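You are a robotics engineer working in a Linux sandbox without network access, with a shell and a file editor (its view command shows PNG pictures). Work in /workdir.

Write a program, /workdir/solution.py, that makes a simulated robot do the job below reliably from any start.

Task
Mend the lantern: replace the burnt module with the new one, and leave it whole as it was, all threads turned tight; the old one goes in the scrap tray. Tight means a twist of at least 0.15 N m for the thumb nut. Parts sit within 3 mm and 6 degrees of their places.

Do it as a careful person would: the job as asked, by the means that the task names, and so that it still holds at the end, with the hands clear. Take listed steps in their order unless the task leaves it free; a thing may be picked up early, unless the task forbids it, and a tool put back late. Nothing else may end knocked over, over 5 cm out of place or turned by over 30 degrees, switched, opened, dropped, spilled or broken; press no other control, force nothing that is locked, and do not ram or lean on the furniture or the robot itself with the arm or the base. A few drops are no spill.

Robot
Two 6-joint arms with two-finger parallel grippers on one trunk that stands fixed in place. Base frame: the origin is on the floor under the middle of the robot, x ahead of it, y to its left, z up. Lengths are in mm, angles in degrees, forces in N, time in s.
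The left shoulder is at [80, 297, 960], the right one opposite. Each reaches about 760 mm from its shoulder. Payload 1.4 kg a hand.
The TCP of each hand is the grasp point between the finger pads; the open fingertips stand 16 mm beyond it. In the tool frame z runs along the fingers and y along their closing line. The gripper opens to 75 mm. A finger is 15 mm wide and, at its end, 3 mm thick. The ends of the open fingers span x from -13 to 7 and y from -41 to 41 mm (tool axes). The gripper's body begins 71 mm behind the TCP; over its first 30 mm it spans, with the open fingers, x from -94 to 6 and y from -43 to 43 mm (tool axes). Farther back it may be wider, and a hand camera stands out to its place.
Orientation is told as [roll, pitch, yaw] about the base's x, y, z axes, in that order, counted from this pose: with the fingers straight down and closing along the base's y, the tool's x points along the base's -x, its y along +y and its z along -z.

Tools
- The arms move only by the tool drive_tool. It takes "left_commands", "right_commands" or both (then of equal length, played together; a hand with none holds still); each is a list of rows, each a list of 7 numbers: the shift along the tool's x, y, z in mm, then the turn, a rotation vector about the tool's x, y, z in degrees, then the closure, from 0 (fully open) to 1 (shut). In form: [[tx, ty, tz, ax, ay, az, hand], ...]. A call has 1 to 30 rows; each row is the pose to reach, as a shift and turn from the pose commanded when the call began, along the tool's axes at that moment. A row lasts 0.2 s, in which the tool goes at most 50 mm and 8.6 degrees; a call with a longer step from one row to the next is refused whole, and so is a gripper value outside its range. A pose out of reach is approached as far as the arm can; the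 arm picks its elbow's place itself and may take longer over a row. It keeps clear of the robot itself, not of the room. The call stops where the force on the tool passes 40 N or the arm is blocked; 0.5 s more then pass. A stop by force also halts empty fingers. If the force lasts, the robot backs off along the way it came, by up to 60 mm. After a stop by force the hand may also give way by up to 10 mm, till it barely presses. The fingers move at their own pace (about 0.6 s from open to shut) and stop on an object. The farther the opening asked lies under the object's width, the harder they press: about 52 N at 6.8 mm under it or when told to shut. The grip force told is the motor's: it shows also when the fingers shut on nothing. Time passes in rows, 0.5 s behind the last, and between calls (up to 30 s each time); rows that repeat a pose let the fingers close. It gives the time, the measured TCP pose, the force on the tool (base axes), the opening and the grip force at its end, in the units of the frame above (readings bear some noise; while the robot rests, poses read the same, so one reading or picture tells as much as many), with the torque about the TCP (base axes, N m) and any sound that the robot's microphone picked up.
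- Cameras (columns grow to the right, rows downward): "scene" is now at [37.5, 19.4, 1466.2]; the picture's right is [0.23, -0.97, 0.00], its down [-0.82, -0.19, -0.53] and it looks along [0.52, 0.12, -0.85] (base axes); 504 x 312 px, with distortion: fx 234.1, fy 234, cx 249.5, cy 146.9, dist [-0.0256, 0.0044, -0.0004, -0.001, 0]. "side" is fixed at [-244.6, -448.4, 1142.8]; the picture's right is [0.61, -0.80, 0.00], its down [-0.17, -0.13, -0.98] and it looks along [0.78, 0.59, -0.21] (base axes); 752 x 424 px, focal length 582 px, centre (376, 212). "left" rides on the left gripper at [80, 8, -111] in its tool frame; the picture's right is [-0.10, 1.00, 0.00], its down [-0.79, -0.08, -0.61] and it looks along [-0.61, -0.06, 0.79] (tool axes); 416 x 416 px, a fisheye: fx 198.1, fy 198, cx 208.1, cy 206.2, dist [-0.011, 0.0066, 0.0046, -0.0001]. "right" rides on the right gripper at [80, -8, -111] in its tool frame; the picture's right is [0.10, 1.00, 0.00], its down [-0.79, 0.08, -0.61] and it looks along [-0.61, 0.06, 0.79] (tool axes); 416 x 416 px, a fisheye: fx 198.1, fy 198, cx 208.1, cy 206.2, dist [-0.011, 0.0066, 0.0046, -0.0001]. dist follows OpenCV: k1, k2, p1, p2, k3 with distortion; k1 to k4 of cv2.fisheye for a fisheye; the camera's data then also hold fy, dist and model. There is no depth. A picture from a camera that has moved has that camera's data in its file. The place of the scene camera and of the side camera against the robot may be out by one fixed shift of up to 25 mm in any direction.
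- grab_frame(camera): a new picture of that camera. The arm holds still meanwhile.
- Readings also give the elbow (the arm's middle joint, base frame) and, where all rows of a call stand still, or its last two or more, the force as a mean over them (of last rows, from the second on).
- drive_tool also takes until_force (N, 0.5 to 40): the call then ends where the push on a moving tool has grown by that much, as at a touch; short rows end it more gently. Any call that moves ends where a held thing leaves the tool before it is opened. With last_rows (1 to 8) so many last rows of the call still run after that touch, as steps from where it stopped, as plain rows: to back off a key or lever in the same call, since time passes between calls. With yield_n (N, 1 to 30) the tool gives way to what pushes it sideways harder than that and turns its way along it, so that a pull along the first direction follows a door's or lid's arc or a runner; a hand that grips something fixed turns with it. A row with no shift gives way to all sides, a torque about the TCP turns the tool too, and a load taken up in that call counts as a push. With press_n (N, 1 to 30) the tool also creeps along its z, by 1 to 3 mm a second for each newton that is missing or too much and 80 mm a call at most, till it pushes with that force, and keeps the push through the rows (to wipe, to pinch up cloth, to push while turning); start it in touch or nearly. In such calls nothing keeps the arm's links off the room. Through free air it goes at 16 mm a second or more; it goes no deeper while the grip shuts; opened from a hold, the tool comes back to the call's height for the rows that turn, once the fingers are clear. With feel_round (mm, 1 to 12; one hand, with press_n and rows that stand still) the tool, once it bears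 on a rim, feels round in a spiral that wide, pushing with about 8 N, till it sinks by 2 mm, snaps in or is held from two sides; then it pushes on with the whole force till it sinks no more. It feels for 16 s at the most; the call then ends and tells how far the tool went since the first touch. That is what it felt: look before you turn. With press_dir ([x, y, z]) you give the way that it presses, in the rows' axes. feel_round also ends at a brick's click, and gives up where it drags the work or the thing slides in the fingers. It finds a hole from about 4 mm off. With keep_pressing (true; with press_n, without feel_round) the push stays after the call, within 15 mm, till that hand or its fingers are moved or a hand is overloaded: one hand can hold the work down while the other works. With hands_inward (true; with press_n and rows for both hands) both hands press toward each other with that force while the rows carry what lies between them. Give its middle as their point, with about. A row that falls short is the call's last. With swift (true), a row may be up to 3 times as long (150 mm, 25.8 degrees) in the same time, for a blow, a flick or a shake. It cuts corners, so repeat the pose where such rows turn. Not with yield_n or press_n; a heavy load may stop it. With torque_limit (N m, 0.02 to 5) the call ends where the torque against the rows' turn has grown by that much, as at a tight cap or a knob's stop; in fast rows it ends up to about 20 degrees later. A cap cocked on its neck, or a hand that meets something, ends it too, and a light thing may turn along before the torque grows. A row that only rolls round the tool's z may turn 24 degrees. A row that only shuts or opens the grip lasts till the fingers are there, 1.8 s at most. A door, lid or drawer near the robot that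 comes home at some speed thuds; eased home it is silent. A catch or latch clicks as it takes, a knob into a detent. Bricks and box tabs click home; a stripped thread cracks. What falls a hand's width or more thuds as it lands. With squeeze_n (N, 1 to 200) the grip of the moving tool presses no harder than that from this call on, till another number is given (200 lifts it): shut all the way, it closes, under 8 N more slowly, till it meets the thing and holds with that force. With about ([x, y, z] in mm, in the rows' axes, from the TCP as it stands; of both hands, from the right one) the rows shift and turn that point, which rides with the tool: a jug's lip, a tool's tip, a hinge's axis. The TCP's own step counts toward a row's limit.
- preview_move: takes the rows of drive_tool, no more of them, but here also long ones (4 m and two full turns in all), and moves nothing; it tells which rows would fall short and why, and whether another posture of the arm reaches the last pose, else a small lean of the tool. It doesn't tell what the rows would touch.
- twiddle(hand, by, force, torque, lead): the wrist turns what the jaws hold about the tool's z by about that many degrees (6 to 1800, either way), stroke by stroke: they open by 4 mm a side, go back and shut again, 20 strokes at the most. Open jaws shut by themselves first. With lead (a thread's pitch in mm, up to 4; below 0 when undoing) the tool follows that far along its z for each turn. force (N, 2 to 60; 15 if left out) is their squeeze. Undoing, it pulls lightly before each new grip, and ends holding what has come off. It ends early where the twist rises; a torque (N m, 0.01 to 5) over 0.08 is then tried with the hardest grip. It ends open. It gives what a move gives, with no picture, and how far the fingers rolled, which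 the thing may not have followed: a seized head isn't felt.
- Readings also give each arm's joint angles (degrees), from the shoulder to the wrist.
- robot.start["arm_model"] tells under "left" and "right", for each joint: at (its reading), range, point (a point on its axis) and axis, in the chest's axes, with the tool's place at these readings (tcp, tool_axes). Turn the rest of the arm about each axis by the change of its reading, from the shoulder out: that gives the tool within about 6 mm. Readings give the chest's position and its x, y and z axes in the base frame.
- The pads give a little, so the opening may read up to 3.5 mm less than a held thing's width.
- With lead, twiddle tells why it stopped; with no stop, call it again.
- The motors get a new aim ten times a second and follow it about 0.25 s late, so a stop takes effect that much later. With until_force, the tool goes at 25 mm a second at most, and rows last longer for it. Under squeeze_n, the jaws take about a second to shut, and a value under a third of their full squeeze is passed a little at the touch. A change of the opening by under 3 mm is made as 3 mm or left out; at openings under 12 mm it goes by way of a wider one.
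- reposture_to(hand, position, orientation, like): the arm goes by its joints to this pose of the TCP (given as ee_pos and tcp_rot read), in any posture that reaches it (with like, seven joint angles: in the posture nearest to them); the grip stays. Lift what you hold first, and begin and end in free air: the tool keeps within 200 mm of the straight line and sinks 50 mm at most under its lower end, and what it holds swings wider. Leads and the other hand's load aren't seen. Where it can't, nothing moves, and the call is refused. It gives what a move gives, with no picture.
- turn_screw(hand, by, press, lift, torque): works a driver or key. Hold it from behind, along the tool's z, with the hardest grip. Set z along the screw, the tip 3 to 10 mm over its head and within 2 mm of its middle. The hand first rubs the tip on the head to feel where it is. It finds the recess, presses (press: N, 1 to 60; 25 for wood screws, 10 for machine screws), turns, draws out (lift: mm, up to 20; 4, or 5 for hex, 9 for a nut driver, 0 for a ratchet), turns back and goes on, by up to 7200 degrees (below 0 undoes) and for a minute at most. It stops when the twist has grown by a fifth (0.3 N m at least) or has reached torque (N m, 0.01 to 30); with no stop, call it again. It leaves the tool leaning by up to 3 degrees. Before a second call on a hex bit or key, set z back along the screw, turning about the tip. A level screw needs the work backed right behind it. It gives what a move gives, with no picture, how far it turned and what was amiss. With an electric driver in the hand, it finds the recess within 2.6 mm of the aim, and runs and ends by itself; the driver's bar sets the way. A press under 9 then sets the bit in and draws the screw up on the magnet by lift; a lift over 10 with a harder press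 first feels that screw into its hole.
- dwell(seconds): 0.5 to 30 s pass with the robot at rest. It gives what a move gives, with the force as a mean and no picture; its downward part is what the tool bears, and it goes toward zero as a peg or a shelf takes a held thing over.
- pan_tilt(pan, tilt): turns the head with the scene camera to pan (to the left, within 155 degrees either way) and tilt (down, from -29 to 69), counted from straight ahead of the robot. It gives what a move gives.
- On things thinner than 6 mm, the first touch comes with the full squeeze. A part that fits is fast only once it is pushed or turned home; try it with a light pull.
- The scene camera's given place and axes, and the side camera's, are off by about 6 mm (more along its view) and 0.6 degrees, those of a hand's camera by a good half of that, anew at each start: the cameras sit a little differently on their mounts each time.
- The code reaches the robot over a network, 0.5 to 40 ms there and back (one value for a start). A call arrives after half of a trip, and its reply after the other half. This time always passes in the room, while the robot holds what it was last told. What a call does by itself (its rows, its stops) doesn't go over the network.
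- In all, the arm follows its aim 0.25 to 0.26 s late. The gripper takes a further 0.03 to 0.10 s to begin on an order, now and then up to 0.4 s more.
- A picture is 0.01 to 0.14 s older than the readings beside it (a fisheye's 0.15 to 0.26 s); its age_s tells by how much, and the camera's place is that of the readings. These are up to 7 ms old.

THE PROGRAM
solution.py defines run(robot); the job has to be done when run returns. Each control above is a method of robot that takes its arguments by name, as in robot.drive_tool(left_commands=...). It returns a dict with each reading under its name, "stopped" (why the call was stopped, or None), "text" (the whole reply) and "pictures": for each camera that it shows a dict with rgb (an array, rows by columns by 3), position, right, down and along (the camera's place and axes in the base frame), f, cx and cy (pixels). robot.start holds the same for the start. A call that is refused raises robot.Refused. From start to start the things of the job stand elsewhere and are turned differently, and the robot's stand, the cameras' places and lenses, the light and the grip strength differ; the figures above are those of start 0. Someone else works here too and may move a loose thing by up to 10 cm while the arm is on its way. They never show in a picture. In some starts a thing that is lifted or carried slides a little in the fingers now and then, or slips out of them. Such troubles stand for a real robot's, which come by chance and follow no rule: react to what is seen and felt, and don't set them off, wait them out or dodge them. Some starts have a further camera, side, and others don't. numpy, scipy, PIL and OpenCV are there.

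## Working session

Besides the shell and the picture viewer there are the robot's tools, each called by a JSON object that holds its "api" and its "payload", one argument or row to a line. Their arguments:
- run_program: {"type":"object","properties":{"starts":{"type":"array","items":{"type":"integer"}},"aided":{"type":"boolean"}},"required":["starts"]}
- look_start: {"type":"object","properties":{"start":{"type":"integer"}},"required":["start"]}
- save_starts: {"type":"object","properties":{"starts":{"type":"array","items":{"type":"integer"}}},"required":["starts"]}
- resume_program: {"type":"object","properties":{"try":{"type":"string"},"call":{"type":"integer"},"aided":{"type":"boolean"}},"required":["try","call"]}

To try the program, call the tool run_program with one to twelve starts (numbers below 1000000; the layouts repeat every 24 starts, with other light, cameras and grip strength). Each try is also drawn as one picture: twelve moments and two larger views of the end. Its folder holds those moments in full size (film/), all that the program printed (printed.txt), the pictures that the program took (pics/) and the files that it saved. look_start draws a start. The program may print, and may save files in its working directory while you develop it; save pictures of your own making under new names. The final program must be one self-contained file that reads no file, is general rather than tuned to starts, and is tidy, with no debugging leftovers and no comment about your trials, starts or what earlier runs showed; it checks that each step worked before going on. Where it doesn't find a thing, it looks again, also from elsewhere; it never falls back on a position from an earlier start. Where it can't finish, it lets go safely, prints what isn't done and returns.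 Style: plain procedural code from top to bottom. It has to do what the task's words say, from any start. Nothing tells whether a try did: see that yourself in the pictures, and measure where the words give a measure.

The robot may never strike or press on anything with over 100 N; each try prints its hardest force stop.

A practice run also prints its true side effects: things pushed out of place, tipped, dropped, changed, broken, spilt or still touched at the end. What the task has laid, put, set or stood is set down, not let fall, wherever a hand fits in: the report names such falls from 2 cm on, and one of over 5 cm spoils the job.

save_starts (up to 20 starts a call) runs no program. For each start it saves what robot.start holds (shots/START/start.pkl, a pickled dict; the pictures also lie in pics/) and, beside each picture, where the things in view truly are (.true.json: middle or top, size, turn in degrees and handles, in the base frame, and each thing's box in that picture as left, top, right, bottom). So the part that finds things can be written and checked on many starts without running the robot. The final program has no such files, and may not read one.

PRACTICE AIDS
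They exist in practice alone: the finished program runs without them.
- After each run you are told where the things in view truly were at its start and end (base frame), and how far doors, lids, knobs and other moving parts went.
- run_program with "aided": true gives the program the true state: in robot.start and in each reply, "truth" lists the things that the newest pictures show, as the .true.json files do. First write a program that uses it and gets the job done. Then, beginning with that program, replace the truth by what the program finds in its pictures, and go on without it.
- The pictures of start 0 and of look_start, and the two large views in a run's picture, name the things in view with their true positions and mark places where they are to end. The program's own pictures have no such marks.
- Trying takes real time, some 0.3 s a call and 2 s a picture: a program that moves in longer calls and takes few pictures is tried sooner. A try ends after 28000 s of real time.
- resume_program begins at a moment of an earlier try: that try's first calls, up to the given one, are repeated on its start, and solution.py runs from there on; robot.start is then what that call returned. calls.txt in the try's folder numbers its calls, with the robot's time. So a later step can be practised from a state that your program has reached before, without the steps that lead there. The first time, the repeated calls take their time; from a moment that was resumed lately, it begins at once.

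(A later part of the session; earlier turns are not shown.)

{"api": "run_program", "payload": {
  "starts": [233,95,65,104,97,205,61,44],
  "aided": true
}}

```text
start 233: the program ran to its end; ended at 46 s after 16 calls; force stops 0; side effects: none; picture: runs/057_start233/film.png
truly, at the start (base frame, mm): lantern base middle [449.0, -9.0, 804.0], turned -95.0 degrees; new module middle [411.0, 108.0, 760.0], turned -164.0 degrees; cone reflector middle [449.0, -9.0, 811.0], turned -95.0 degrees; lantern globe middle [449.0, -9.0, 818.0], turned -95.0 degrees; lantern hood middle [449.0, -9.0, 860.0], turned -95.0 degrees; thumb nut middle [453.0, 37.0, 863.0], turned -95.0 degrees; thumb nut middle [445.0, -56.0, 863.0], turned -95.0 degrees; burnt module middle [449.0, -9.0, 812.0], turned -95.0 degrees; scrap tray top [618.0, -51.0, 744.0], turned 149.0 degrees; scrap tray middle [618.0, -51.0, 753.0], turned 149.0 degrees
truly, at the end (base frame, mm): lantern base middle [449.0, -9.0, 804.0], turned -95.0 degrees; new module middle [411.0, 108.0, 760.0], turned -164.0 degrees; cone reflector middle [449.0, -9.0, 811.0], turned -95.0 degrees; lantern globe middle [449.0, -9.0, 818.0], turned -95.0 degrees; lantern hood middle [449.0, -9.0, 860.0], turned -95.0 degrees; thumb nut middle [453.0, 37.0, 863.0], turned -95.0 degrees; thumb nut middle [445.0, -56.0, 863.0], turned -95.0 degrees; burnt module middle [449.0, -9.0, 812.0], turned -95.0 degrees; scrap tray top [618.0, -51.0, 744.0], turned 149.0 degrees; round lens middle [435.0, 520.0, 745.0], turned -90.0 degrees; wide reflector middle [525.0, 510.0, 751.0], turned -90.0 degrees

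start 95: the program ran to its end; ended at 51 s after 21 calls; force stops 0; side effects: none; picture: runs/057_start95/film.png
truly, at the start (base frame, mm): lantern base middle [363.0, -35.0, 804.0], turned -84.0 degrees; new module middle [298.0, -318.0, 760.0], turned -138.0 degrees; cone reflector middle [363.0, -35.0, 811.0], turned -84.0 degrees; lantern globe middle [363.0, -35.0, 818.0], turned -84.0 degrees; lantern hood middle [363.0, -35.0, 860.0], turned -84.0 degrees; thumb nut middle [358.0, 12.0, 863.0], turned -84.0 degrees; thumb nut middle [368.0, -82.0, 863.0], turned -84.0 degrees; burnt module middle [363.0, -35.0, 812.0], turned -84.0 degrees; scrap tray top [404.0, -262.0, 744.0], turned 90.0 degrees; scrap tray middle [404.0, -262.0, 753.0], turned 90.0 degrees
truly, at the end (base frame, mm): lantern base middle [363.0, -35.0, 804.0], turned -84.0 degrees; new module middle [298.0, -318.0, 760.0], turned -138.0 degrees; cone reflector middle [363.0, -35.0, 811.0], turned -84.0 degrees; lantern globe middle [363.0, -35.0, 818.0], turned -84.0 degrees; lantern hood middle [363.0, -35.0, 860.0], turned -84.0 degrees; thumb nut middle [358.0, 12.0, 863.0], turned -84.0 degrees; thumb nut middle [368.0, -82.0, 863.0], turned -84.0 degrees; burnt module middle [363.0, -35.0, 812.0], turned -84.0 degrees; scrap tray top [404.0, -262.0, 744.0], turned 90.0 degrees; scrap tray middle [404.0, -262.0, 753.0], turned 90.0 degrees

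start 65: the program ran to its end; ended at 47 s after 16 calls; force stops 0; side effects: none; picture: runs/057_start65/film.png
truly, at the start (base frame, mm): lantern base middle [449.0, -9.0, 804.0], turned -95.0 degrees; new module middle [411.0, 108.0, 760.0], turned -164.0 degrees; cone reflector middle [449.0, -9.0, 811.0], turned -95.0 degrees; lantern globe middle [449.0, -9.0, 818.0], turned -95.0 degrees; lantern hood middle [449.0, -9.0, 860.0], turned -95.0 degrees; thumb nut middle [453.0, 37.0, 863.0], turned -95.0 degrees; thumb nut middle [445.0, -56.0, 863.0], turned -95.0 degrees; burnt module middle [449.0, -9.0, 812.0], turned -95.0 degrees; scrap tray top [618.0, -51.0, 744.0], turned 149.0 degrees; scrap tray middle [618.0, -51.0, 753.0], turned 149.0 degrees
truly, at the end (base frame, mm): lantern base middle [449.0, -9.0, 804.0], turned -95.0 degrees; new module middle [411.0, 108.0, 760.0], turned -164.0 degrees; cone reflector middle [449.0, -9.0, 811.0], turned -95.0 degrees; lantern globe middle [449.0, -9.0, 818.0], turned -95.0 degrees; lantern hood middle [449.0, -9.0, 860.0], turned -95.0 degrees; thumb nut middle [453.0, 37.0, 863.0], turned -95.0 degrees; thumb nut middle [445.0, -56.0, 863.0], turned -95.0 degrees; burnt module middle [449.0, -9.0, 812.0], turned -95.0 degrees; scrap tray top [618.0, -51.0, 744.0], turned 149.0 degrees; round lens middle [435.0, 520.0, 745.0], turned -90.0 degrees; wide reflector middle [525.0, 510.0, 751.0], turned -90.0 degrees

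start 104: the program ran to its end; ended at 43 s after 16 calls; force stops 0; side effects: none; picture: runs/057_start104/film.png
truly, at the start (base frame, mm): lantern base middle [316.0, -106.0, 804.0], turned -114.0 degrees; new module middle [526.0, 229.0, 760.0], turned 111.0 degrees; cone reflector middle [316.0, -106.0, 811.0], turned -114.0 degrees; lantern globe middle [316.0, -106.0, 818.0], turned -114.0 degrees; lantern hood middle [316.0, -106.0, 860.0], turned -114.0 degrees; thumb nut middle [335.0, -63.0, 863.0], turned -114.0 degrees; thumb nut middle [297.0, -149.0, 863.0], turned -114.0 degrees; burnt module middle [316.0, -106.0, 812.0], turned -114.0 degrees; scrap tray top [536.0, 43.0, 744.0], turned -73.0 degrees; scrap tray middle [536.0, 43.0, 753.0], turned -73.0 degrees
truly, at the end (base frame, mm): lantern base middle [316.0, -106.0, 804.0], turned -114.0 degrees; new module middle [526.0, 229.0, 760.0], turned 111.0 degrees; cone reflector middle [316.0, -106.0, 811.0], turned -114.0 degrees; lantern globe middle [316.0, -106.0, 818.0], turned -114.0 degrees; lantern hood middle [316.0, -106.0, 860.0], turned -114.0 degrees; thumb nut middle [335.0, -63.0, 863.0], turned -114.0 degrees; thumb nut middle [297.0, -149.0, 863.0], turned -114.0 degrees; burnt module middle [316.0, -106.0, 812.0], turned -114.0 degrees; scrap tray top [536.0, 43.0, 744.0], turned -73.0 degrees; round lens middle [335.0, 520.0, 745.0], turned -90.0 degrees; wide reflector middle [425.0, 510.0, 751.0], turned -90.0 degrees; torch head middle [495.0, 590.0, 761.0], turned -90.0 degrees; torch bezel middle [515.0, 490.0, 750.0], turned -90.0 degrees

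start 97: the program ran to its end; ended at 53 s after 21 calls; force stops 0; side effects: none; picture: runs/057_start97/film.png
truly, at the start (base frame, mm): lantern base middle [451.0, 111.0, 804.0], turned -46.0 degrees; new module middle [409.0, -118.0, 760.0], turned -117.0 degrees; cone reflector middle [451.0, 111.0, 811.0], turned -46.0 degrees; lantern globe middle [451.0, 111.0, 818.0], turned -46.0 degrees; lantern hood middle [451.0, 111.0, 860.0], turned -46.0 degrees; thumb nut middle [418.0, 145.0, 863.0], turned -46.0 degrees; thumb nut middle [483.0, 77.0, 863.0], turned -46.0 degrees; burnt module middle [451.0, 111.0, 812.0], turned -46.0 degrees; scrap tray top [515.0, -170.0, 744.0], turned -90.0 degrees; scrap tray middle [515.0, -170.0, 753.0], turned -90.0 degrees; round lens middle [335.0, 520.0, 745.0], turned -90.0 degrees
truly, at the end (base frame, mm): lantern base middle [451.0, 111.0, 804.0], turned -46.0 degrees; new module middle [409.0, -118.0, 760.0], turned -117.0 degrees; cone reflector middle [451.0, 111.0, 811.0], turned -46.0 degrees; lantern globe middle [451.0, 111.0, 818.0], turned -46.0 degrees; lantern hood middle [451.0, 111.0, 860.0], turned -46.0 degrees; thumb nut middle [418.0, 145.0, 863.0], turned -46.0 degrees; thumb nut middle [483.0, 77.0, 863.0], turned -46.0 degrees; burnt module middle [451.0, 111.0, 812.0], turned -46.0 degrees; scrap tray top [515.0, -170.0, 744.0], turned -90.0 degrees; round lens middle [335.0, 520.0, 745.0], turned -90.0 degrees; wide reflector middle [425.0, 510.0, 751.0], turned -90.0 degrees; torch head middle [495.0, 590.0, 761.0], turned -90.0 degrees; torch bezel middle [515.0, 490.0, 750.0], turned -90.0 degrees

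start 205: the program ran to its end; ended at 49 s after 17 calls; force stops 0; side effects: none; picture: runs/057_start205/film.png
truly, at the start (base frame, mm): lantern base middle [497.0, 82.0, 804.0], turned -121.0 degrees; new module middle [353.0, 184.0, 760.0], turned 91.0 degrees; cone reflector middle [497.0, 82.0, 811.0], turned -121.0 degrees; lantern globe middle [497.0, 82.0, 818.0], turned -121.0 degrees; lantern hood middle [497.0, 82.0, 860.0], turned -121.0 degrees; thumb nut middle [521.0, 123.0, 863.0], turned -121.0 degrees; thumb nut middle [473.0, 42.0, 863.0], turned -121.0 degrees; burnt module middle [497.0, 82.0, 812.0], turned -121.0 degrees; scrap tray top [465.0, -70.0, 744.0], turned -90.0 degrees; scrap tray middle [465.0, -70.0, 753.0], turned -90.0 degrees
truly, at the end (base frame, mm): lantern base middle [497.0, 82.0, 804.0], turned -121.0 degrees; new module middle [353.0, 184.0, 760.0], turned 91.0 degrees; cone reflector middle [497.0, 82.0, 811.0], turned -121.0 degrees; lantern globe middle [497.0, 82.0, 818.0], turned -121.0 degrees; lantern hood middle [497.0, 82.0, 860.0], turned -121.0 degrees; thumb nut middle [521.0, 123.0, 863.0], turned -121.0 degrees; thumb nut middle [473.0, 42.0, 863.0], turned -121.0 degrees; burnt module middle [497.0, 82.0, 812.0], turned -121.0 degrees; scrap tray top [465.0, -70.0, 744.0], turned -90.0 degrees; round lens middle [285.0, 620.0, 745.0], turned -90.0 degrees; wide reflector middle [375.0, 610.0, 751.0], turned -90.0 degrees; torch bezel middle [465.0, 590.0, 750.0], turned -90.0 degrees; torch head middle [445.0, 690.0, 761.0], turned -90.0 degrees

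start 61: the program ran to its end; ended at 51 s after 17 calls; force stops 0; side effects: none; picture: runs/057_start61/film.png
truly, at the start (base frame, mm): lantern base middle [497.0, 82.0, 804.0], turned -121.0 degrees; new module middle [353.0, 184.0, 760.0], turned 91.0 degrees; cone reflector middle [497.0, 82.0, 811.0], turned -121.0 degrees; lantern globe middle [497.0, 82.0, 818.0], turned -121.0 degrees; lantern hood middle [497.0, 82.0, 860.0], turned -121.0 degrees; thumb nut middle [521.0, 123.0, 863.0], turned -121.0 degrees; thumb nut middle [473.0, 42.0, 863.0], turned -121.0 degrees; burnt module middle [497.0, 82.0, 812.0], turned -121.0 degrees; scrap tray top [465.0, -70.0, 744.0], turned -90.0 degrees; scrap tray middle [465.0, -70.0, 753.0], turned -90.0 degrees
truly, at the end (base frame, mm): lantern base middle [497.0, 82.0, 804.0], turned -121.0 degrees; new module middle [353.0, 184.0, 760.0], turned 91.0 degrees; cone reflector middle [497.0, 82.0, 811.0], turned -121.0 degrees; lantern globe middle [497.0, 82.0, 818.0], turned -121.0 degrees; lantern hood middle [497.0, 82.0, 860.0], turned -121.0 degrees; thumb nut middle [521.0, 123.0, 863.0], turned -121.0 degrees; thumb nut middle [473.0, 42.0, 863.0], turned -121.0 degrees; burnt module middle [497.0, 82.0, 812.0], turned -121.0 degrees; scrap tray top [465.0, -70.0, 744.0], turned -90.0 degrees; round lens middle [285.0, 620.0, 745.0], turned -90.0 degrees; wide reflector middle [375.0, 610.0, 751.0], turned -90.0 degrees; torch bezel middle [465.0, 590.0, 750.0], turned -90.0 degrees; torch head middle [445.0, 690.0, 761.0], turned -90.0 degrees

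start 44: the program ran to its end; ended at 69 s after 26 calls; force stops 0; side effects: none; picture: runs/057_start44/film.png
truly, at the start (base frame, mm): lantern base middle [528.0, 209.0, 804.0], turned -138.0 degrees; new module middle [376.0, -39.0, 760.0], turned 169.0 degrees; cone reflector middle [528.0, 209.0, 811.0], turned -138.0 degrees; lantern globe middle [528.0, 209.0, 818.0], turned -138.0 degrees; lantern hood middle [528.0, 209.0, 860.0], turned -138.0 degrees; thumb nut middle [563.0, 240.0, 863.0], turned -138.0 degrees; thumb nut middle [493.0, 177.0, 863.0], turned -138.0 degrees; burnt module middle [528.0, 209.0, 812.0], turned -138.0 degrees; scrap tray top [539.0, 51.0, 744.0], turned 164.0 degrees; round lens middle [335.0, 520.0, 745.0], turned -90.0 degrees; wide reflector middle [425.0, 510.0, 751.0], turned -90.0 degrees; scrap tray middle [539.0, 51.0, 753.0], turned 164.0 degrees; torch bezel middle [515.0, 490.0, 750.0], turned -90.0 degrees; torch head middle [495.0, 590.0, 761.0], turned -90.0 degrees
truly, at the end (base frame, mm): lantern base middle [528.0, 209.0, 804.0], turned -138.0 degrees; new module middle [376.0, -39.0, 760.0], turned 169.0 degrees; cone reflector middle [528.0, 209.0, 811.0], turned -138.0 degrees; lantern globe middle [528.0, 209.0, 818.0], turned -138.0 degrees; lantern hood middle [528.0, 209.0, 860.0], turned -138.0 degrees; thumb nut middle [563.0, 240.0, 863.0], turned -138.0 degrees; thumb nut middle [493.0, 177.0, 863.0], turned -138.0 degrees; burnt module middle [528.0, 209.0, 812.0], turned -138.0 degrees; scrap tray top [539.0, 51.0, 744.0], turned 164.0 degrees; round lens middle [335.0, 520.0, 745.0], turned -90.0 degrees; wide reflector middle [425.0, 510.0, 751.0], turned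 -90.0 degrees; torch head middle [495.0, 590.0, 761.0], turned -90.0 degrees; torch bezel middle [515.0, 490.0, 750.0], turned -90.0 degrees
```

```bash
cd /workdir; cp w/final_v2.py solution.py; sync; for d in runs/057_*; do echo "$d searches $(grep -c 'SEARCH new' $d/log.txt) $(grep '^END\|TROUBLE' $d/log.txt)"; grep "CROSS" $d/log.txt | sed "s/array//g; s/[][()'.]//g; s/  */ /g"; grep NOW $d/log.txt | grep -o "n base [-0-9,]*\|module [-0-9,]*760\|tray [-0-9,]*" | tr '\n' ' '; echo; done
```

```text
runs/057_start104 searches 3 END 42.9
 CROSS lantern, -6, 2, 311, -111, scrap tray, 4, 12, 545, 50, new module, 3, 11, 531, 237
 CROSSED lantern, 311, -111, scrap tray, 545, 50, new module, 531, 237
n base 316,-106,804 module 526,229,760 
runs/057_start205 searches 3 END 49.0
 CROSS lantern, -2, 6, 492, 80, scrap tray, 6, -2, 471, -75, new module, -7, 8, 344, 186
 CROSSED lantern, 492, 80, scrap tray, 471, -75, new module, 344, 186
n base 497,82,804 module 353,184,760 
runs/057_start233 searches 3 END 45.9
 CROSS lantern, -0, -0, 445, -14, scrap tray, 7, -7, 625, -49, new module, 6, -6, 413, 98
 CROSSED lantern, 445, -14, scrap tray, 625, -49, new module, 413, 98
n base 449,-9,804 module 411,108,760 
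runs/057_start44 searches 3 END 69.1
 CROSS lantern, 4, 4, 548, 214, scrap tray, 12, 4, 572, 54, new module, -21, 2, 371, -36
 CROSSED lantern, 548, 214, scrap tray, 572, 54, new module, 395, -34
n base 528,209,804 module 376,-39,760 
runs/057_start61 searches 3 END 51.3
 CROSS lantern, -0, -0, 483, 79, scrap tray, 26, -7, 484, -75, new module, 2, 2, 340, 185
 CROSSED lantern, 483, 79, scrap tray, 460, -68, new module, 340, 185
n base 497,82,804 module 353,184,760 
runs/057_start65 searches 3 END 46.9
 CROSS lantern, 3, -4, 445, -14, scrap tray, 4, -10, 624, -47, new module, 9, -3, 412, 100
 CROSSED lantern, 445, -14, scrap tray, 624, -47, new module, 412, 100
n base 449,-9,804 module 411,108,760 
runs/057_start95 searches 5 END 50.5
 CROSS lantern, 1, 1, 360, -35, scrap tray, -10, -2, 405, -261, new module, 7, -9, 303, -318
 CROSSED lantern, 360, -35, scrap tray, 405, -261, new module, 303, -318
n base 363,-35,804 module 298,-318,760 tray 404,-262,753 
runs/057_start97 searches 5 END 52.5
 CROSS lantern, 4, 4, 458, 110, scrap tray, 16, -7, 552, -173, new module, 32, 4, 444, -114
 CROSSED lantern, 458, 110, scrap tray, 552, -173, new module, 427, -114
n base 451,111,804 module 409,-118,760 
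```

```bash
cd /workdir; ls; ls w | head -80; cmp solution.py w/final_v2.py && echo same_as_v2; cat w/final.sh; wc -l solution.py src/*
```

```text
__pycache__
pics
runs
shots
solution.py
src
start0
w
__pycache__
a.png
an14.py
b.png
c.png
cal1.pkl
cal1.py
cal2.py
cal3.py
cal4.py
cal5.py
cal6.py
cal7.py
chk.py
d.png
dev.py
dump.py
e.png
e1.py
e10.py
e11.py
e12.py
e13.py
e14.py
e15.py
e16.py
e17.py
e18.py
e19.py
e2.py
e20.py
e21.py
e22.py
e23.py
e24.py
e25.py
e27.py
e3.py
e4.py
e5.py
e6.py
e7.py
e8.py
e9.py
e_tw.py
e_tw2.py
ed.py
ehead.py
ex.py
f.png
final.sh
final_v1.py
final_v2.py
full.py
full1.py
ins.sh
kin0.py
km.py
lg.sh
lib.py
lint.py
map.py
mf.sh
mk.sh
mkx.sh
mont.py
off.py
p48.png
p56.png
p58.png
p60.png
p65.png
p75.png
sl.py
src_039
src_old
src_v2
st.sh
sub.py
summ.py
same_as_v2
#!/bin/bash
cd /workdir; cat src/0_head.py src/[a-y]_*.py | grep -v '#dbg$' | sed 's/ raw=raw\["rgb"\],//' > solution.py; python3 -m py_compile solution.py; wc -l solution.py
  1692 solution.py
    71 src/0_head.py
    84 src/a_geo.py
   223 src/b_arm.py
   207 src/c_cam.py
   200 src/d_see.py
   319 src/e_plan.py
   296 src/f_handle.py
   209 src/g_nuts.py
   129 src/h_main.py
  3430 total
```

```bash
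cd /workdir; w/final.sh; python3 w/lint.py; cp solution.py w/final_v3.py; sync; diff w/final_v2.py w/final_v3.py
```

```text
1713 solution.py
unused ['run'] dups []
undefined ['np', 'Rotation', 'cv2', 'chain', 'misses', 'fit_from', 'trouble']
attrs []
long []
dbg []
724c724,728
<     """The likely poses of a thing in a picture, best first, on parts of the bench where nothing else stands."""
---
>     """The likely poses of a thing in a picture, best first, where no other thing of the job stands.
> 
>     The lantern's parts look much like other small things, so they count only where the bench was bare at first.
>     """
>     unmistakable = thing in (job.lantern, job.tray, job.module)
726c730
<              and T[0, 3] > PLATE_FRONT + 20 and on_map(job.room, T[:3, 3]) > 0
---
>              and T[0, 3] > PLATE_FRONT + 20 and (unmistakable or on_map(job.room, T[:3, 3]) > 0)
729c733
<         found = [(score, T) for score, T in found if yellowness(pic, T) > 0.05]
---
>         found = [(score, T) for score, T in found if score > 0.33 and yellowness(pic, T) > 0.025]
734,736c738,742
<     """How yellow the picture is where a new module at T would show its strips."""
<     points = put(inv(pic.place) @ T, [(x, y, z) for x in (-6, 0, 6) for y in (-6, 0, 6) for z in (18, 24, 30)])
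<     return float(np.percentile(sample(pic.yellow * pic.not_green * pic.not_orange, project(pic, points)), 85))
---
>     """How much yellower the picture is where a new module at T would show its strips than on its white disc."""
>     strips, disc = (project(pic, put(inv(pic.place) @ T, lathe(rings)))
>                     for rings in ([(z, 7) for z in (14, 20, 26, 32)], [(11, 14)]))
>     yellow = np.percentile(sample(pic.yellow * pic.not_green * pic.not_orange, strips), 95)
>     return float(yellow - np.median(sample(pic.yellow, disc)))
1009c1015
<     """Looks at a thing from close by; False if it is nowhere near the place where it was thought to be."""
---
>     """Looks at a thing from close by and at a slant; False if it is nowhere near where it was thought to be."""
1014c1020,1021
<             T = tool_pose(round_shoulder(arm, way, max(radius - short, 240), BENCH + height), way, lean)
---
>             back = max(short, 0.6 * (height - thing.size[2] - 70))
>             T = tool_pose(round_shoulder(arm, way, max(radius - back, 240), BENCH + height), way, lean)
1052a1060,1071
> def cross_check(job, pic):
>     """Lines the head's picture up with the things' places; one that is still far out takes its place from there."""
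>     shown = [(thing, (thing.pose - T)[:3, 3]) for thing in standing(job)
>              for T in candidates(job, pic, thing, thing.pose[:2, 3], 100)[:1]]
>     if len(shown) > 2:
>         shift = np.median([gap for _, gap in shown], 0)
>         job.head_shift, pic.place = job.head_shift + shift, pose(shift) @ pic.place
>         for thing, gap in shown:
>             if np.linalg.norm(gap - shift) > 10 + thing.size[0] / 5:
>                 thing.pose, thing.seen_by = pose(shift - gap) @ thing.pose, None
> 
> 
1066c1085,1087
<     chart_bench(job, overview(job, 5))
---
>     pic = overview(job, 5)
>     cross_check(job, pic)
>     chart_bench(job, pic)
```

{"api": "run_program", "payload": {
  "starts": [257,253,241,260,263,240,242,243,244,245,246,247]
}}

```text
start 257: the program ran to its end; ended at 1059 s after 659 calls; force stops 0; side effects: none; picture: runs/058_start257/film.png
truly, at the start (base frame, mm): lantern base middle [449.0, -9.0, 804.0], turned -95.0 degrees; new module middle [411.0, 108.0, 760.0], turned -164.0 degrees; cone reflector middle [449.0, -9.0, 811.0], turned -95.0 degrees; lantern globe middle [449.0, -9.0, 818.0], turned -95.0 degrees; lantern hood middle [449.0, -9.0, 860.0], turned -95.0 degrees; thumb nut middle [453.0, 37.0, 863.0], turned -95.0 degrees; thumb nut middle [445.0, -56.0, 863.0], turned -95.0 degrees; burnt module middle [449.0, -9.0, 812.0], turned -95.0 degrees; scrap tray top [618.0, -51.0, 744.0], turned 149.0 degrees; scrap tray middle [618.0, -51.0, 753.0], turned 149.0 degrees
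truly, at the end (base frame, mm): lantern base middle [448.0, -8.0, 804.0], turned -96.0 degrees; new module middle [448.0, -8.0, 812.0], turned 84.0 degrees; cone reflector middle [448.0, -7.0, 811.0], turned -91.0 degrees; lantern globe middle [447.0, -8.0, 818.0], turned -95.0 degrees; lantern hood middle [447.0, -8.0, 860.0], turned -96.0 degrees; thumb nut middle [453.0, 39.0, 863.0], turned -125.0 degrees; thumb nut middle [443.0, -55.0, 863.0], turned -90.0 degrees; burnt module middle [618.0, -46.0, 764.0], turned -35.0 degrees; scrap tray top [618.0, -51.0, 744.0], turned 149.0 degrees; round lens middle [435.0, 520.0, 745.0], turned -90.0 degrees; wide reflector middle [525.0, 510.0, 751.0], turned -90.0 degrees
Trouble: the hood slipped out of the fingers.
The lantern is mended.

start 253: the program ran to its end; ended at 1034 s after 655 calls; force stops 0; side effects: none; picture: runs/058_start253/film.png
truly, at the start (base frame, mm): lantern base middle [497.0, 82.0, 804.0], turned -121.0 degrees; new module middle [353.0, 184.0, 760.0], turned 91.0 degrees; cone reflector middle [497.0, 82.0, 811.0], turned -121.0 degrees; lantern globe middle [497.0, 82.0, 818.0], turned -121.0 degrees; lantern hood middle [497.0, 82.0, 860.0], turned -121.0 degrees; thumb nut middle [521.0, 123.0, 863.0], turned -121.0 degrees; thumb nut middle [473.0, 42.0, 863.0], turned -121.0 degrees; burnt module middle [497.0, 82.0, 812.0], turned -121.0 degrees; scrap tray top [465.0, -70.0, 744.0], turned -90.0 degrees; scrap tray middle [465.0, -70.0, 753.0], turned -90.0 degrees; leaflet middle [705.0, 120.0, 873.0], turned -92.0 degrees
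truly, at the end (base frame, mm): lantern base middle [489.0, 64.0, 804.0], turned -125.0 degrees; new module middle [489.0, 64.0, 812.0], turned 55.0 degrees; cone reflector middle [489.0, 64.0, 811.0], turned -122.0 degrees; lantern globe middle [489.0, 64.0, 818.0], turned -120.0 degrees; lantern hood middle [489.0, 64.0, 860.0], turned -126.0 degrees; thumb nut middle [516.0, 102.0, 863.0], turned -126.0 degrees; thumb nut middle [462.0, 25.0, 863.0], turned -147.0 degrees; burnt module middle [467.0, -75.0, 764.0], turned -43.0 degrees; scrap tray top [465.0, -70.0, 744.0], turned -90.0 degrees; round lens middle [285.0, 620.0, 745.0], turned -90.0 degrees; wide reflector middle [375.0, 610.0, 751.0], turned -90.0 degrees; torch bezel middle [465.0, 590.0, 750.0], turned -90.0 degrees; torch head middle [445.0, 690.0, 761.0], turned -90.0 degrees
The lantern is mended.

start 241: the program ran to its end; ended at 1042 s after 659 calls; force stops 0; side effects: none; picture: runs/058_start241/film.png
truly, at the start (base frame, mm): lantern base middle [451.0, 111.0, 804.0], turned -46.0 degrees; new module middle [409.0, -118.0, 760.0], turned -117.0 degrees; cone reflector middle [451.0, 111.0, 811.0], turned -46.0 degrees; lantern globe middle [451.0, 111.0, 818.0], turned -46.0 degrees; lantern hood middle [451.0, 111.0, 860.0], turned -46.0 degrees; thumb nut middle [418.0, 145.0, 863.0], turned -46.0 degrees; thumb nut middle [483.0, 77.0, 863.0], turned -46.0 degrees; burnt module middle [451.0, 111.0, 812.0], turned -46.0 degrees; scrap tray top [515.0, -170.0, 744.0], turned -90.0 degrees; scrap tray middle [515.0, -170.0, 753.0], turned -90.0 degrees
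truly, at the end (base frame, mm): lantern base middle [449.0, 102.0, 804.0], turned -49.0 degrees; new module middle [450.0, 102.0, 812.0], turned -49.0 degrees; cone reflector middle [449.0, 102.0, 811.0], turned -46.0 degrees; lantern globe middle [449.0, 102.0, 818.0], turned -47.0 degrees; lantern hood middle [449.0, 102.0, 860.0], turned -49.0 degrees; thumb nut middle [419.0, 137.0, 863.0], turned -39.0 degrees; thumb nut middle [480.0, 66.0, 863.0], turned -58.0 degrees; burnt module middle [517.0, -171.0, 764.0], turned -86.0 degrees; scrap tray top [515.0, -170.0, 744.0], turned -90.0 degrees; round lens middle [335.0, 520.0, 745.0], turned -90.0 degrees; wide reflector middle [425.0, 510.0, 751.0], turned -90.0 degrees; torch head middle [495.0, 590.0, 761.0], turned -90.0 degrees; torch bezel middle [515.0, 490.0, 750.0], turned -90.0 degrees
The lantern is mended.

start 260: the program ran to its end; ended at 989 s after 619 calls; force stops 0; side effects: none; picture: runs/058_start260/film.png
truly, at the start (base frame, mm): lantern base middle [528.0, 209.0, 804.0], turned -138.0 degrees; new module middle [376.0, -39.0, 760.0], turned 169.0 degrees; cone reflector middle [528.0, 209.0, 811.0], turned -138.0 degrees; lantern globe middle [528.0, 209.0, 818.0], turned -138.0 degrees; lantern hood middle [528.0, 209.0, 860.0], turned -138.0 degrees; thumb nut middle [563.0, 240.0, 863.0], turned -138.0 degrees; thumb nut middle [493.0, 177.0, 863.0], turned -138.0 degrees; burnt module middle [528.0, 209.0, 812.0], turned -138.0 degrees; scrap tray top [539.0, 51.0, 744.0], turned 164.0 degrees; round lens middle [335.0, 520.0, 745.0], turned -90.0 degrees; wide reflector middle [425.0, 510.0, 751.0], turned -90.0 degrees; scrap tray middle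 [539.0, 51.0, 753.0], turned 164.0 degrees; torch bezel middle [515.0, 490.0, 750.0], turned -90.0 degrees; torch head middle [495.0, 590.0, 761.0], turned -90.0 degrees
truly, at the end (base frame, mm): lantern base middle [526.0, 198.0, 804.0], turned -137.0 degrees; new module middle [526.0, 198.0, 812.0], turned 43.0 degrees; cone reflector middle [525.0, 199.0, 811.0], turned -136.0 degrees; lantern globe middle [526.0, 198.0, 818.0], turned -136.0 degrees; lantern hood middle [526.0, 198.0, 860.0], turned -137.0 degrees; thumb nut middle [560.0, 230.0, 863.0], turned -143.0 degrees; thumb nut middle [491.0, 166.0, 863.0], turned -93.0 degrees; burnt module middle [532.0, 56.0, 764.0], turned -26.0 degrees; scrap tray top [539.0, 51.0, 744.0], turned 164.0 degrees; round lens middle [335.0, 520.0, 745.0], turned -90.0 degrees; wide reflector middle [425.0, 510.0, 751.0], turned -90.0 degrees; torch head middle [495.0, 590.0, 761.0], turned -90.0 degrees; torch bezel middle [515.0, 490.0, 750.0], turned -90.0 degrees
The lantern is mended.

start 263: the program ran to its end; ended at 729 s after 455 calls; force stops 0; side effects: none; picture: runs/058_start263/film.png
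truly, at the start (base frame, mm): lantern base middle [363.0, -35.0, 804.0], turned -84.0 degrees; new module middle [298.0, -318.0, 760.0], turned -138.0 degrees; cone reflector middle [363.0, -35.0, 811.0], turned -84.0 degrees; lantern globe middle [363.0, -35.0, 818.0], turned -84.0 degrees; lantern hood middle [363.0, -35.0, 860.0], turned -84.0 degrees; thumb nut middle [358.0, 12.0, 863.0], turned -84.0 degrees; thumb nut middle [368.0, -82.0, 863.0], turned -84.0 degrees; burnt module middle [363.0, -35.0, 812.0], turned -84.0 degrees; scrap tray top [404.0, -262.0, 744.0], turned 90.0 degrees; scrap tray middle [404.0, -262.0, 753.0], turned 90.0 degrees; leaflet middle [642.0, -392.0, 873.0], turned -135.0 degrees
truly, at the end (base frame, mm): lantern base middle [358.0, -64.0, 804.0], turned -54.0 degrees; new module middle [358.0, -65.0, 812.0], turned -55.0 degrees; cone reflector middle [316.0, -139.0, 748.0], turned -60.0 degrees; lantern globe middle [303.0, -231.0, 772.0], turned 164.0 degrees; lantern hood middle [300.0, -439.0, 756.0], turned 151.0 degrees; thumb nut middle [479.0, -144.0, 747.0], turned 7.0 degrees; thumb nut middle [261.0, -165.0, 747.0], turned 100.0 degrees; burnt module middle [410.0, -263.0, 764.0], turned -173.0 degrees; scrap tray top [404.0, -262.0, 744.0], turned 90.0 degrees; scrap tray middle [404.0, -262.0, 753.0], turned 90.0 degrees
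Trouble: the reflector could not be picked up.
Trouble: the reflector could not be picked up.
Trouble: the reflector could not be picked up.
Trouble: the reflector could not be picked up.
Given up: the reflector could not be picked up.
Not done: the reflector is not in its place; the globe is not in its place; the hood is not in its place; the thumb nut is not in its place; the thumb nut is not in its place; the lantern is not back where it stood.

start 240: the program ran to its end; ended at 966 s after 625 calls; force stops 0; side effects: none; picture: runs/058_start240/film.png
truly, at the start (base frame, mm): lantern base middle [429.0, 232.0, 804.0], turned -31.0 degrees; new module middle [556.0, 151.0, 760.0], turned 125.0 degrees; cone reflector middle [429.0, 232.0, 811.0], turned -31.0 degrees; lantern globe middle [429.0, 232.0, 818.0], turned -31.0 degrees; lantern hood middle [429.0, 232.0, 860.0], turned -31.0 degrees; thumb nut middle [389.0, 256.0, 863.0], turned -31.0 degrees; thumb nut middle [469.0, 207.0, 863.0], turned -31.0 degrees; burnt module middle [429.0, 232.0, 812.0], turned -31.0 degrees; scrap tray top [544.0, 12.0, 744.0], turned -176.0 degrees; scrap tray middle [544.0, 12.0, 753.0], turned -176.0 degrees; round lens middle [435.0, 620.0, 745.0], turned -90.0 degrees; wide reflector middle [525.0, 610.0, 751.0], turned -90.0 degrees
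truly, at the end (base frame, mm): lantern base middle [429.0, 227.0, 804.0], turned -30.0 degrees; new module middle [429.0, 227.0, 812.0], turned 150.0 degrees; cone reflector middle [428.0, 227.0, 811.0], turned -38.0 degrees; lantern globe middle [429.0, 227.0, 818.0], turned -35.0 degrees; lantern hood middle [428.0, 227.0, 860.0], turned -30.0 degrees; thumb nut middle [388.0, 251.0, 863.0], turned -55.0 degrees; thumb nut middle [469.0, 204.0, 863.0], turned -9.0 degrees; burnt module middle [548.0, 9.0, 764.0], turned -11.0 degrees; scrap tray top [544.0, 12.0, 744.0], turned -176.0 degrees; round lens middle [435.0, 620.0, 745.0], turned -90.0 degrees; wide reflector middle [525.0, 610.0, 751.0], turned -90.0 degrees
The lantern is mended.

start 242: the program ran to its end; ended at 994 s after 620 calls; force stops 0; side effects: none; picture: runs/058_start242/film.png
truly, at the start (base frame, mm): lantern base middle [503.0, 239.0, 804.0], turned -75.0 degrees; new module middle [399.0, 11.0, 760.0], turned 108.0 degrees; cone reflector middle [503.0, 239.0, 811.0], turned -75.0 degrees; lantern globe middle [503.0, 239.0, 818.0], turned -75.0 degrees; lantern hood middle [503.0, 239.0, 860.0], turned -75.0 degrees; thumb nut middle [490.0, 284.0, 863.0], turned -75.0 degrees; thumb nut middle [515.0, 193.0, 863.0], turned -75.0 degrees; burnt module middle [503.0, 239.0, 812.0], turned -75.0 degrees; scrap tray top [543.0, 27.0, 744.0], turned 15.0 degrees; scrap tray middle [543.0, 27.0, 753.0], turned 15.0 degrees; round lens middle [385.0, 620.0, 745.0], turned -90.0 degrees; wide reflector middle [475.0, 610.0, 751.0], turned -90.0 degrees
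truly, at the end (base frame, mm): lantern base middle [507.0, 237.0, 804.0], turned -71.0 degrees; new module middle [507.0, 236.0, 812.0], turned 109.0 degrees; cone reflector middle [507.0, 236.0, 811.0], turned -72.0 degrees; lantern globe middle [507.0, 236.0, 818.0], turned -74.0 degrees; lantern hood middle [507.0, 237.0, 860.0], turned -71.0 degrees; thumb nut middle [492.0, 281.0, 863.0], turned -84.0 degrees; thumb nut middle [522.0, 192.0, 863.0], turned -95.0 degrees; burnt module middle [546.0, 22.0, 764.0], turned -36.0 degrees; scrap tray top [543.0, 27.0, 744.0], turned 15.0 degrees; round lens middle [385.0, 620.0, 745.0], turned -90.0 degrees; wide reflector middle [475.0, 610.0, 751.0], turned -90.0 degrees; torch bezel middle [565.0, 590.0, 750.0], turned -90.0 degrees; torch head middle [545.0, 690.0, 761.0], turned -90.0 degrees
The lantern is mended.

start 243: the program ran to its end; ended at 1002 s after 627 calls; force stops 0; side effects: none; picture: runs/058_start243/film.png
truly, at the start (base frame, mm): lantern base middle [524.0, 231.0, 804.0], turned -73.0 degrees; new module middle [490.0, 413.0, 760.0], turned 74.0 degrees; cone reflector middle [524.0, 231.0, 811.0], turned -73.0 degrees; lantern globe middle [524.0, 231.0, 818.0], turned -73.0 degrees; lantern hood middle [524.0, 231.0, 860.0], turned -73.0 degrees; thumb nut middle [511.0, 276.0, 863.0], turned -73.0 degrees; thumb nut middle [538.0, 186.0, 863.0], turned -73.0 degrees; burnt module middle [524.0, 231.0, 812.0], turned -73.0 degrees; scrap tray top [294.0, 192.0, 744.0], turned -39.0 degrees; scrap tray middle [294.0, 192.0, 753.0], turned -39.0 degrees; wide reflector middle [375.0, 660.0, 751.0], turned -90.0 degrees; round lens middle [285.0, 670.0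, 745.0], turned -90.0 degrees; torch bezel middle [465.0, 640.0, 750.0], turned -90.0 degrees
truly, at the end (base frame, mm): lantern base middle [524.0, 225.0, 804.0], turned -74.0 degrees; new module middle [524.0, 225.0, 812.0], turned 106.0 degrees; cone reflector middle [524.0, 225.0, 811.0], turned -72.0 degrees; lantern globe middle [525.0, 225.0, 818.0], turned -71.0 degrees; lantern hood middle [524.0, 225.0, 860.0], turned -74.0 degrees; thumb nut middle [512.0, 270.0, 863.0], turned -70.0 degrees; thumb nut middle [537.0, 180.0, 863.0], turned -43.0 degrees; burnt module middle [295.0, 188.0, 764.0], turned 155.0 degrees; scrap tray top [294.0, 192.0, 744.0], turned -39.0 degrees; round lens middle [285.0, 670.0, 745.0], turned -90.0 degrees; wide reflector middle [375.0, 660.0, 751.0], turned -90.0 degrees; torch bezel middle [465.0, 640.0, 750.0], turned -90.0 degrees; scrap tray middle [294.0, 192.0, 753.0], turned -39.0 degrees; torch head middle [445.0, 740.0, 761.0], turned -90.0 degrees
The lantern is mended.

start 244: the program ran to its end; ended at 960 s after 608 calls; force stops 0; side effects: none; picture: runs/058_start244/film.png
truly, at the start (base frame, mm): lantern base middle [391.0, 115.0, 804.0], turned -54.0 degrees; new module middle [506.0, 78.0, 760.0], turned 95.0 degrees; cone reflector middle [391.0, 115.0, 811.0], turned -54.0 degrees; lantern globe middle [391.0, 115.0, 818.0], turned -54.0 degrees; lantern hood middle [391.0, 115.0, 860.0], turned -54.0 degrees; thumb nut middle [364.0, 153.0, 863.0], turned -54.0 degrees; thumb nut middle [419.0, 76.0, 863.0], turned -54.0 degrees; burnt module middle [391.0, 115.0, 812.0], turned -54.0 degrees; scrap tray top [353.0, -60.0, 744.0], turned -178.0 degrees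; scrap tray middle [353.0, -60.0, 753.0], turned -178.0 degrees; leaflet middle [683.0, 53.0, 873.0], turned -86.0 degrees
truly, at the end (base frame, mm): lantern base middle [390.0, 108.0, 804.0], turned -54.0 degrees; new module middle [390.0, 108.0, 812.0], turned 127.0 degrees; cone reflector middle [390.0, 108.0, 811.0], turned -53.0 degrees; lantern globe middle [390.0, 108.0, 818.0], turned -52.0 degrees; lantern hood middle [389.0, 108.0, 860.0], turned -54.0 degrees; thumb nut middle [362.0, 146.0, 863.0], turned -61.0 degrees; thumb nut middle [418.0, 71.0, 863.0], turned -24.0 degrees; burnt module middle [356.0, -65.0, 764.0], turned -55.0 degrees; scrap tray top [353.0, -60.0, 744.0], turned -177.0 degrees; round lens middle [285.0, 570.0, 745.0], turned -90.0 degrees; wide reflector middle [375.0, 560.0, 751.0], turned -90.0 degrees; torch bezel middle [465.0, 540.0, 750.0], turned -90.0 degrees; torch head middle [445.0, 640.0, 761.0], turned -90.0 degrees
The lantern is mended.

start 245: the program ran to its end; ended at 981 s after 613 calls; force stops 0; side effects: none; picture: runs/058_start245/film.png
truly, at the start (base frame, mm): lantern base middle [487.0, 50.0, 804.0], turned -62.0 degrees; new module middle [582.0, 242.0, 760.0], turned 156.0 degrees; cone reflector middle [487.0, 50.0, 811.0], turned -62.0 degrees; lantern globe middle [487.0, 50.0, 818.0], turned -62.0 degrees; lantern hood middle [487.0, 50.0, 860.0], turned -62.0 degrees; thumb nut middle [465.0, 91.0, 863.0], turned -62.0 degrees; thumb nut middle [509.0, 8.0, 863.0], turned -62.0 degrees; burnt module middle [487.0, 50.0, 812.0], turned -62.0 degrees; scrap tray top [615.0, -170.0, 744.0], turned -90.0 degrees; scrap tray middle [615.0, -170.0, 753.0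], turned -90.0 degrees
truly, at the end (base frame, mm): lantern base middle [483.0, 45.0, 804.0], turned -64.0 degrees; new module middle [483.0, 45.0, 812.0], turned 115.0 degrees; cone reflector middle [483.0, 46.0, 811.0], turned -63.0 degrees; lantern globe middle [482.0, 44.0, 818.0], turned -60.0 degrees; lantern hood middle [482.0, 45.0, 860.0], turned -65.0 degrees; thumb nut middle [462.0, 87.0, 863.0], turned -71.0 degrees; thumb nut middle [503.0, 3.0, 863.0], turned -70.0 degrees; burnt module middle [642.0, -169.0, 764.0], turned 15.0 degrees; scrap tray top [617.0, -170.0, 744.0], turned -90.0 degrees; round lens middle [435.0, 520.0, 745.0], turned -90.0 degrees; wide reflector middle [525.0, 510.0, 751.0], turned -90.0 degrees
The lantern is mended.

start 246: the program ran to its end; ended at 1005 s after 638 calls; force stops 0; side effects: none; picture: runs/058_start246/film.png
truly, at the start (base frame, mm): lantern base middle [503.0, 55.0, 804.0], turned -160.0 degrees; new module middle [486.0, 257.0, 760.0], turned -35.0 degrees; cone reflector middle [503.0, 55.0, 811.0], turned -160.0 degrees; lantern globe middle [503.0, 55.0, 818.0], turned -160.0 degrees; lantern hood middle [503.0, 55.0, 860.0], turned -160.0 degrees; thumb nut middle [547.0, 71.0, 863.0], turned -160.0 degrees; thumb nut middle [459.0, 39.0, 863.0], turned -160.0 degrees; burnt module middle [503.0, 55.0, 812.0], turned -160.0 degrees; scrap tray top [515.0, -170.0, 744.0], turned -90.0 degrees; scrap tray middle [515.0, -170.0, 753.0], turned -90.0 degrees
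truly, at the end (base frame, mm): lantern base middle [502.0, 53.0, 804.0], turned -159.0 degrees; new module middle [502.0, 54.0, 812.0], turned -159.0 degrees; cone reflector middle [502.0, 54.0, 811.0], turned -158.0 degrees; lantern globe middle [502.0, 54.0, 818.0], turned -158.0 degrees; lantern hood middle [502.0, 54.0, 860.0], turned -159.0 degrees; thumb nut middle [545.0, 71.0, 863.0], turned -159.0 degrees; thumb nut middle [458.0, 36.0, 863.0], turned -106.0 degrees; burnt module middle [518.0, -170.0, 764.0], turned -24.0 degrees; scrap tray top [515.0, -170.0, 744.0], turned -90.0 degrees; round lens middle [335.0, 520.0, 745.0], turned -90.0 degrees; wide reflector middle [425.0, 510.0, 751.0], turned -90.0 degrees; torch head middle [495.0, 590.0, 761.0], turned -90.0 degrees; torch bezel middle [515.0, 490.0, 750.0], turned -90.0 degrees
The lantern is mended.

start 247: the program ran to its end; ended at 1000 s after 648 calls; force stops 0; side effects: none; picture: runs/058_start247/film.png
truly, at the start (base frame, mm): lantern base middle [395.0, 180.0, 804.0], turned -110.0 degrees; new module middle [658.0, 299.0, 760.0], turned -52.0 degrees; cone reflector middle [395.0, 180.0, 811.0], turned -110.0 degrees; lantern globe middle [395.0, 180.0, 818.0], turned -110.0 degrees; lantern hood middle [395.0, 180.0, 860.0], turned -110.0 degrees; thumb nut middle [411.0, 225.0, 863.0], turned -110.0 degrees; thumb nut middle [379.0, 136.0, 863.0], turned -110.0 degrees; burnt module middle [395.0, 180.0, 812.0], turned -110.0 degrees; scrap tray top [605.0, 39.0, 744.0], turned 101.0 degrees; scrap tray middle [605.0, 39.0, 753.0], turned 101.0 degrees; round lens middle [435.0, 620.0, 745.0], turned -90.0 degrees
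truly, at the end (base frame, mm): lantern base middle [395.0, 181.0, 804.0], turned -110.0 degrees; new module middle [394.0, 181.0, 812.0], turned -110.0 degrees; cone reflector middle [394.0, 181.0, 811.0], turned -110.0 degrees; lantern globe middle [394.0, 180.0, 818.0], turned -109.0 degrees; lantern hood middle [394.0, 180.0, 860.0], turned -110.0 degrees; thumb nut middle [411.0, 225.0, 863.0], turned -115.0 degrees; thumb nut middle [378.0, 136.0, 863.0], turned -70.0 degrees; burnt module middle [598.0, 42.0, 764.0], turned -26.0 degrees; scrap tray top [605.0, 39.0, 744.0], turned 101.0 degrees; round lens middle [435.0, 620.0, 745.0], turned -90.0 degrees; wide reflector middle [525.0, 610.0, 751.0], turned -90.0 degrees
The lantern is mended.
```

```bash
cd /workdir; ls runs/058_start263 runs/058_start263/film; ls runs/058_start263/pics | wc -l; ls runs/058_start263/pics | tail -40; tail -90 runs/058_start263/calls.txt | cut -c1-200
```

```text
runs/058_start263:
calls.txt
film
film.png
pics
printed.txt
solution.py

runs/058_start263/film:
00_0s.png
01_30s.png
02_60s.png
03_87s.png
04_129s.png
05_165s.png
06_235s.png
07_298s.png
08_416s.png
09_517s.png
10_680s.png
11_729s.png
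306
435_right.json
435_right.png
438_right.json
438_right.png
440_right.json
440_right.png
447_right.json
447_right.png
449_right.json
449_right.png
451_right.json
451_right.png
456_right.json
456_right.png
458_right.json
458_right.png
460_right.json
460_right.png
462_right.json
462_right.png
469_right.json
469_right.png
471_right.json
471_right.png
473_right.json
473_right.png
478_right.json
478_right.png
480_right.json
480_right.png
485_right.json
485_right.png
487_right.json
487_right.png
492_right.json
492_right.png
494_right.json
494_right.png
497_right.json
497_right.png
366 602.4 s grab_frame
367 604.3 s drive_tool
368 604.4 s grab_frame
369 606.4 s drive_tool
370 606.4 s grab_frame
371 608.4 s drive_tool
372 609.5 s drive_tool
373 610.5 s drive_tool
374 617.1 s drive_tool
375 619.0 s drive_tool
376 619.0 s grab_frame
377 621.0 s drive_tool
378 621.1 s grab_frame
379 623.1 s drive_tool
380 624.2 s drive_tool
381 625.1 s drive_tool
382 628.3 s drive_tool
383 628.3 s grab_frame
384 630.3 s drive_tool
385 630.4 s grab_frame
386 632.4 s drive_tool
387 633.5 s drive_tool
388 634.4 s drive_tool
389 637.6 s drive_tool
390 637.6 s grab_frame
391 639.6 s drive_tool
392 639.7 s grab_frame
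393 641.6 s drive_tool
394 641.7 s grab_frame
395 643.7 s drive_tool
396 644.8 s drive_tool
397 645.8 s drive_tool
398 647.1 s drive_tool
399 649.2 s drive_tool
400 651.6 s drive_tool
401 651.6 s grab_frame
402 653.6 s drive_tool
403 653.7 s grab_frame
404 655.7 s drive_tool
405 655.7 s grab_frame
406 657.7 s drive_tool
407 658.8 s drive_tool
408 659.8 s drive_tool
409 662.9 s drive_tool
410 663.0 s grab_frame
411 665.0 s drive_tool
412 665.0 s grab_frame
413 667.0 s drive_tool
414 667.0 s grab_frame
415 669.0 s drive_tool
416 669.0 s grab_frame
417 671.0 s drive_tool
418 672.2 s drive_tool
419 673.1 s drive_tool
420 679.7 s drive_tool
421 681.6 s drive_tool
422 681.7 s grab_frame
423 683.7 s drive_tool
424 683.7 s grab_frame
425 685.7 s drive_tool
426 685.7 s grab_frame
427 687.7 s drive_tool
428 688.9 s drive_tool
429 689.8 s drive_tool
430 693.0 s drive_tool
431 693.0 s grab_frame
432 695.0 s drive_tool
433 695.0 s grab_frame
434 697.0 s drive_tool
435 698.2 s drive_tool
436 699.1 s drive_tool
437 702.3 s drive_tool
438 702.3 s grab_frame
439 704.3 s drive_tool
440 704.3 s grab_frame
441 706.3 s drive_tool
442 707.5 s drive_tool
443 708.4 s drive_tool
444 711.6 s drive_tool
445 711.6 s grab_frame
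446 713.6 s drive_tool
447 713.6 s grab_frame
448 715.6 s drive_tool
449 715.6 s grab_frame
450 717.6 s drive_tool
451 718.8 s drive_tool
452 719.7 s drive_tool
453 721.0 s drive_tool
454 723.2 s drive_tool
455 728.5 s drive_tool
```

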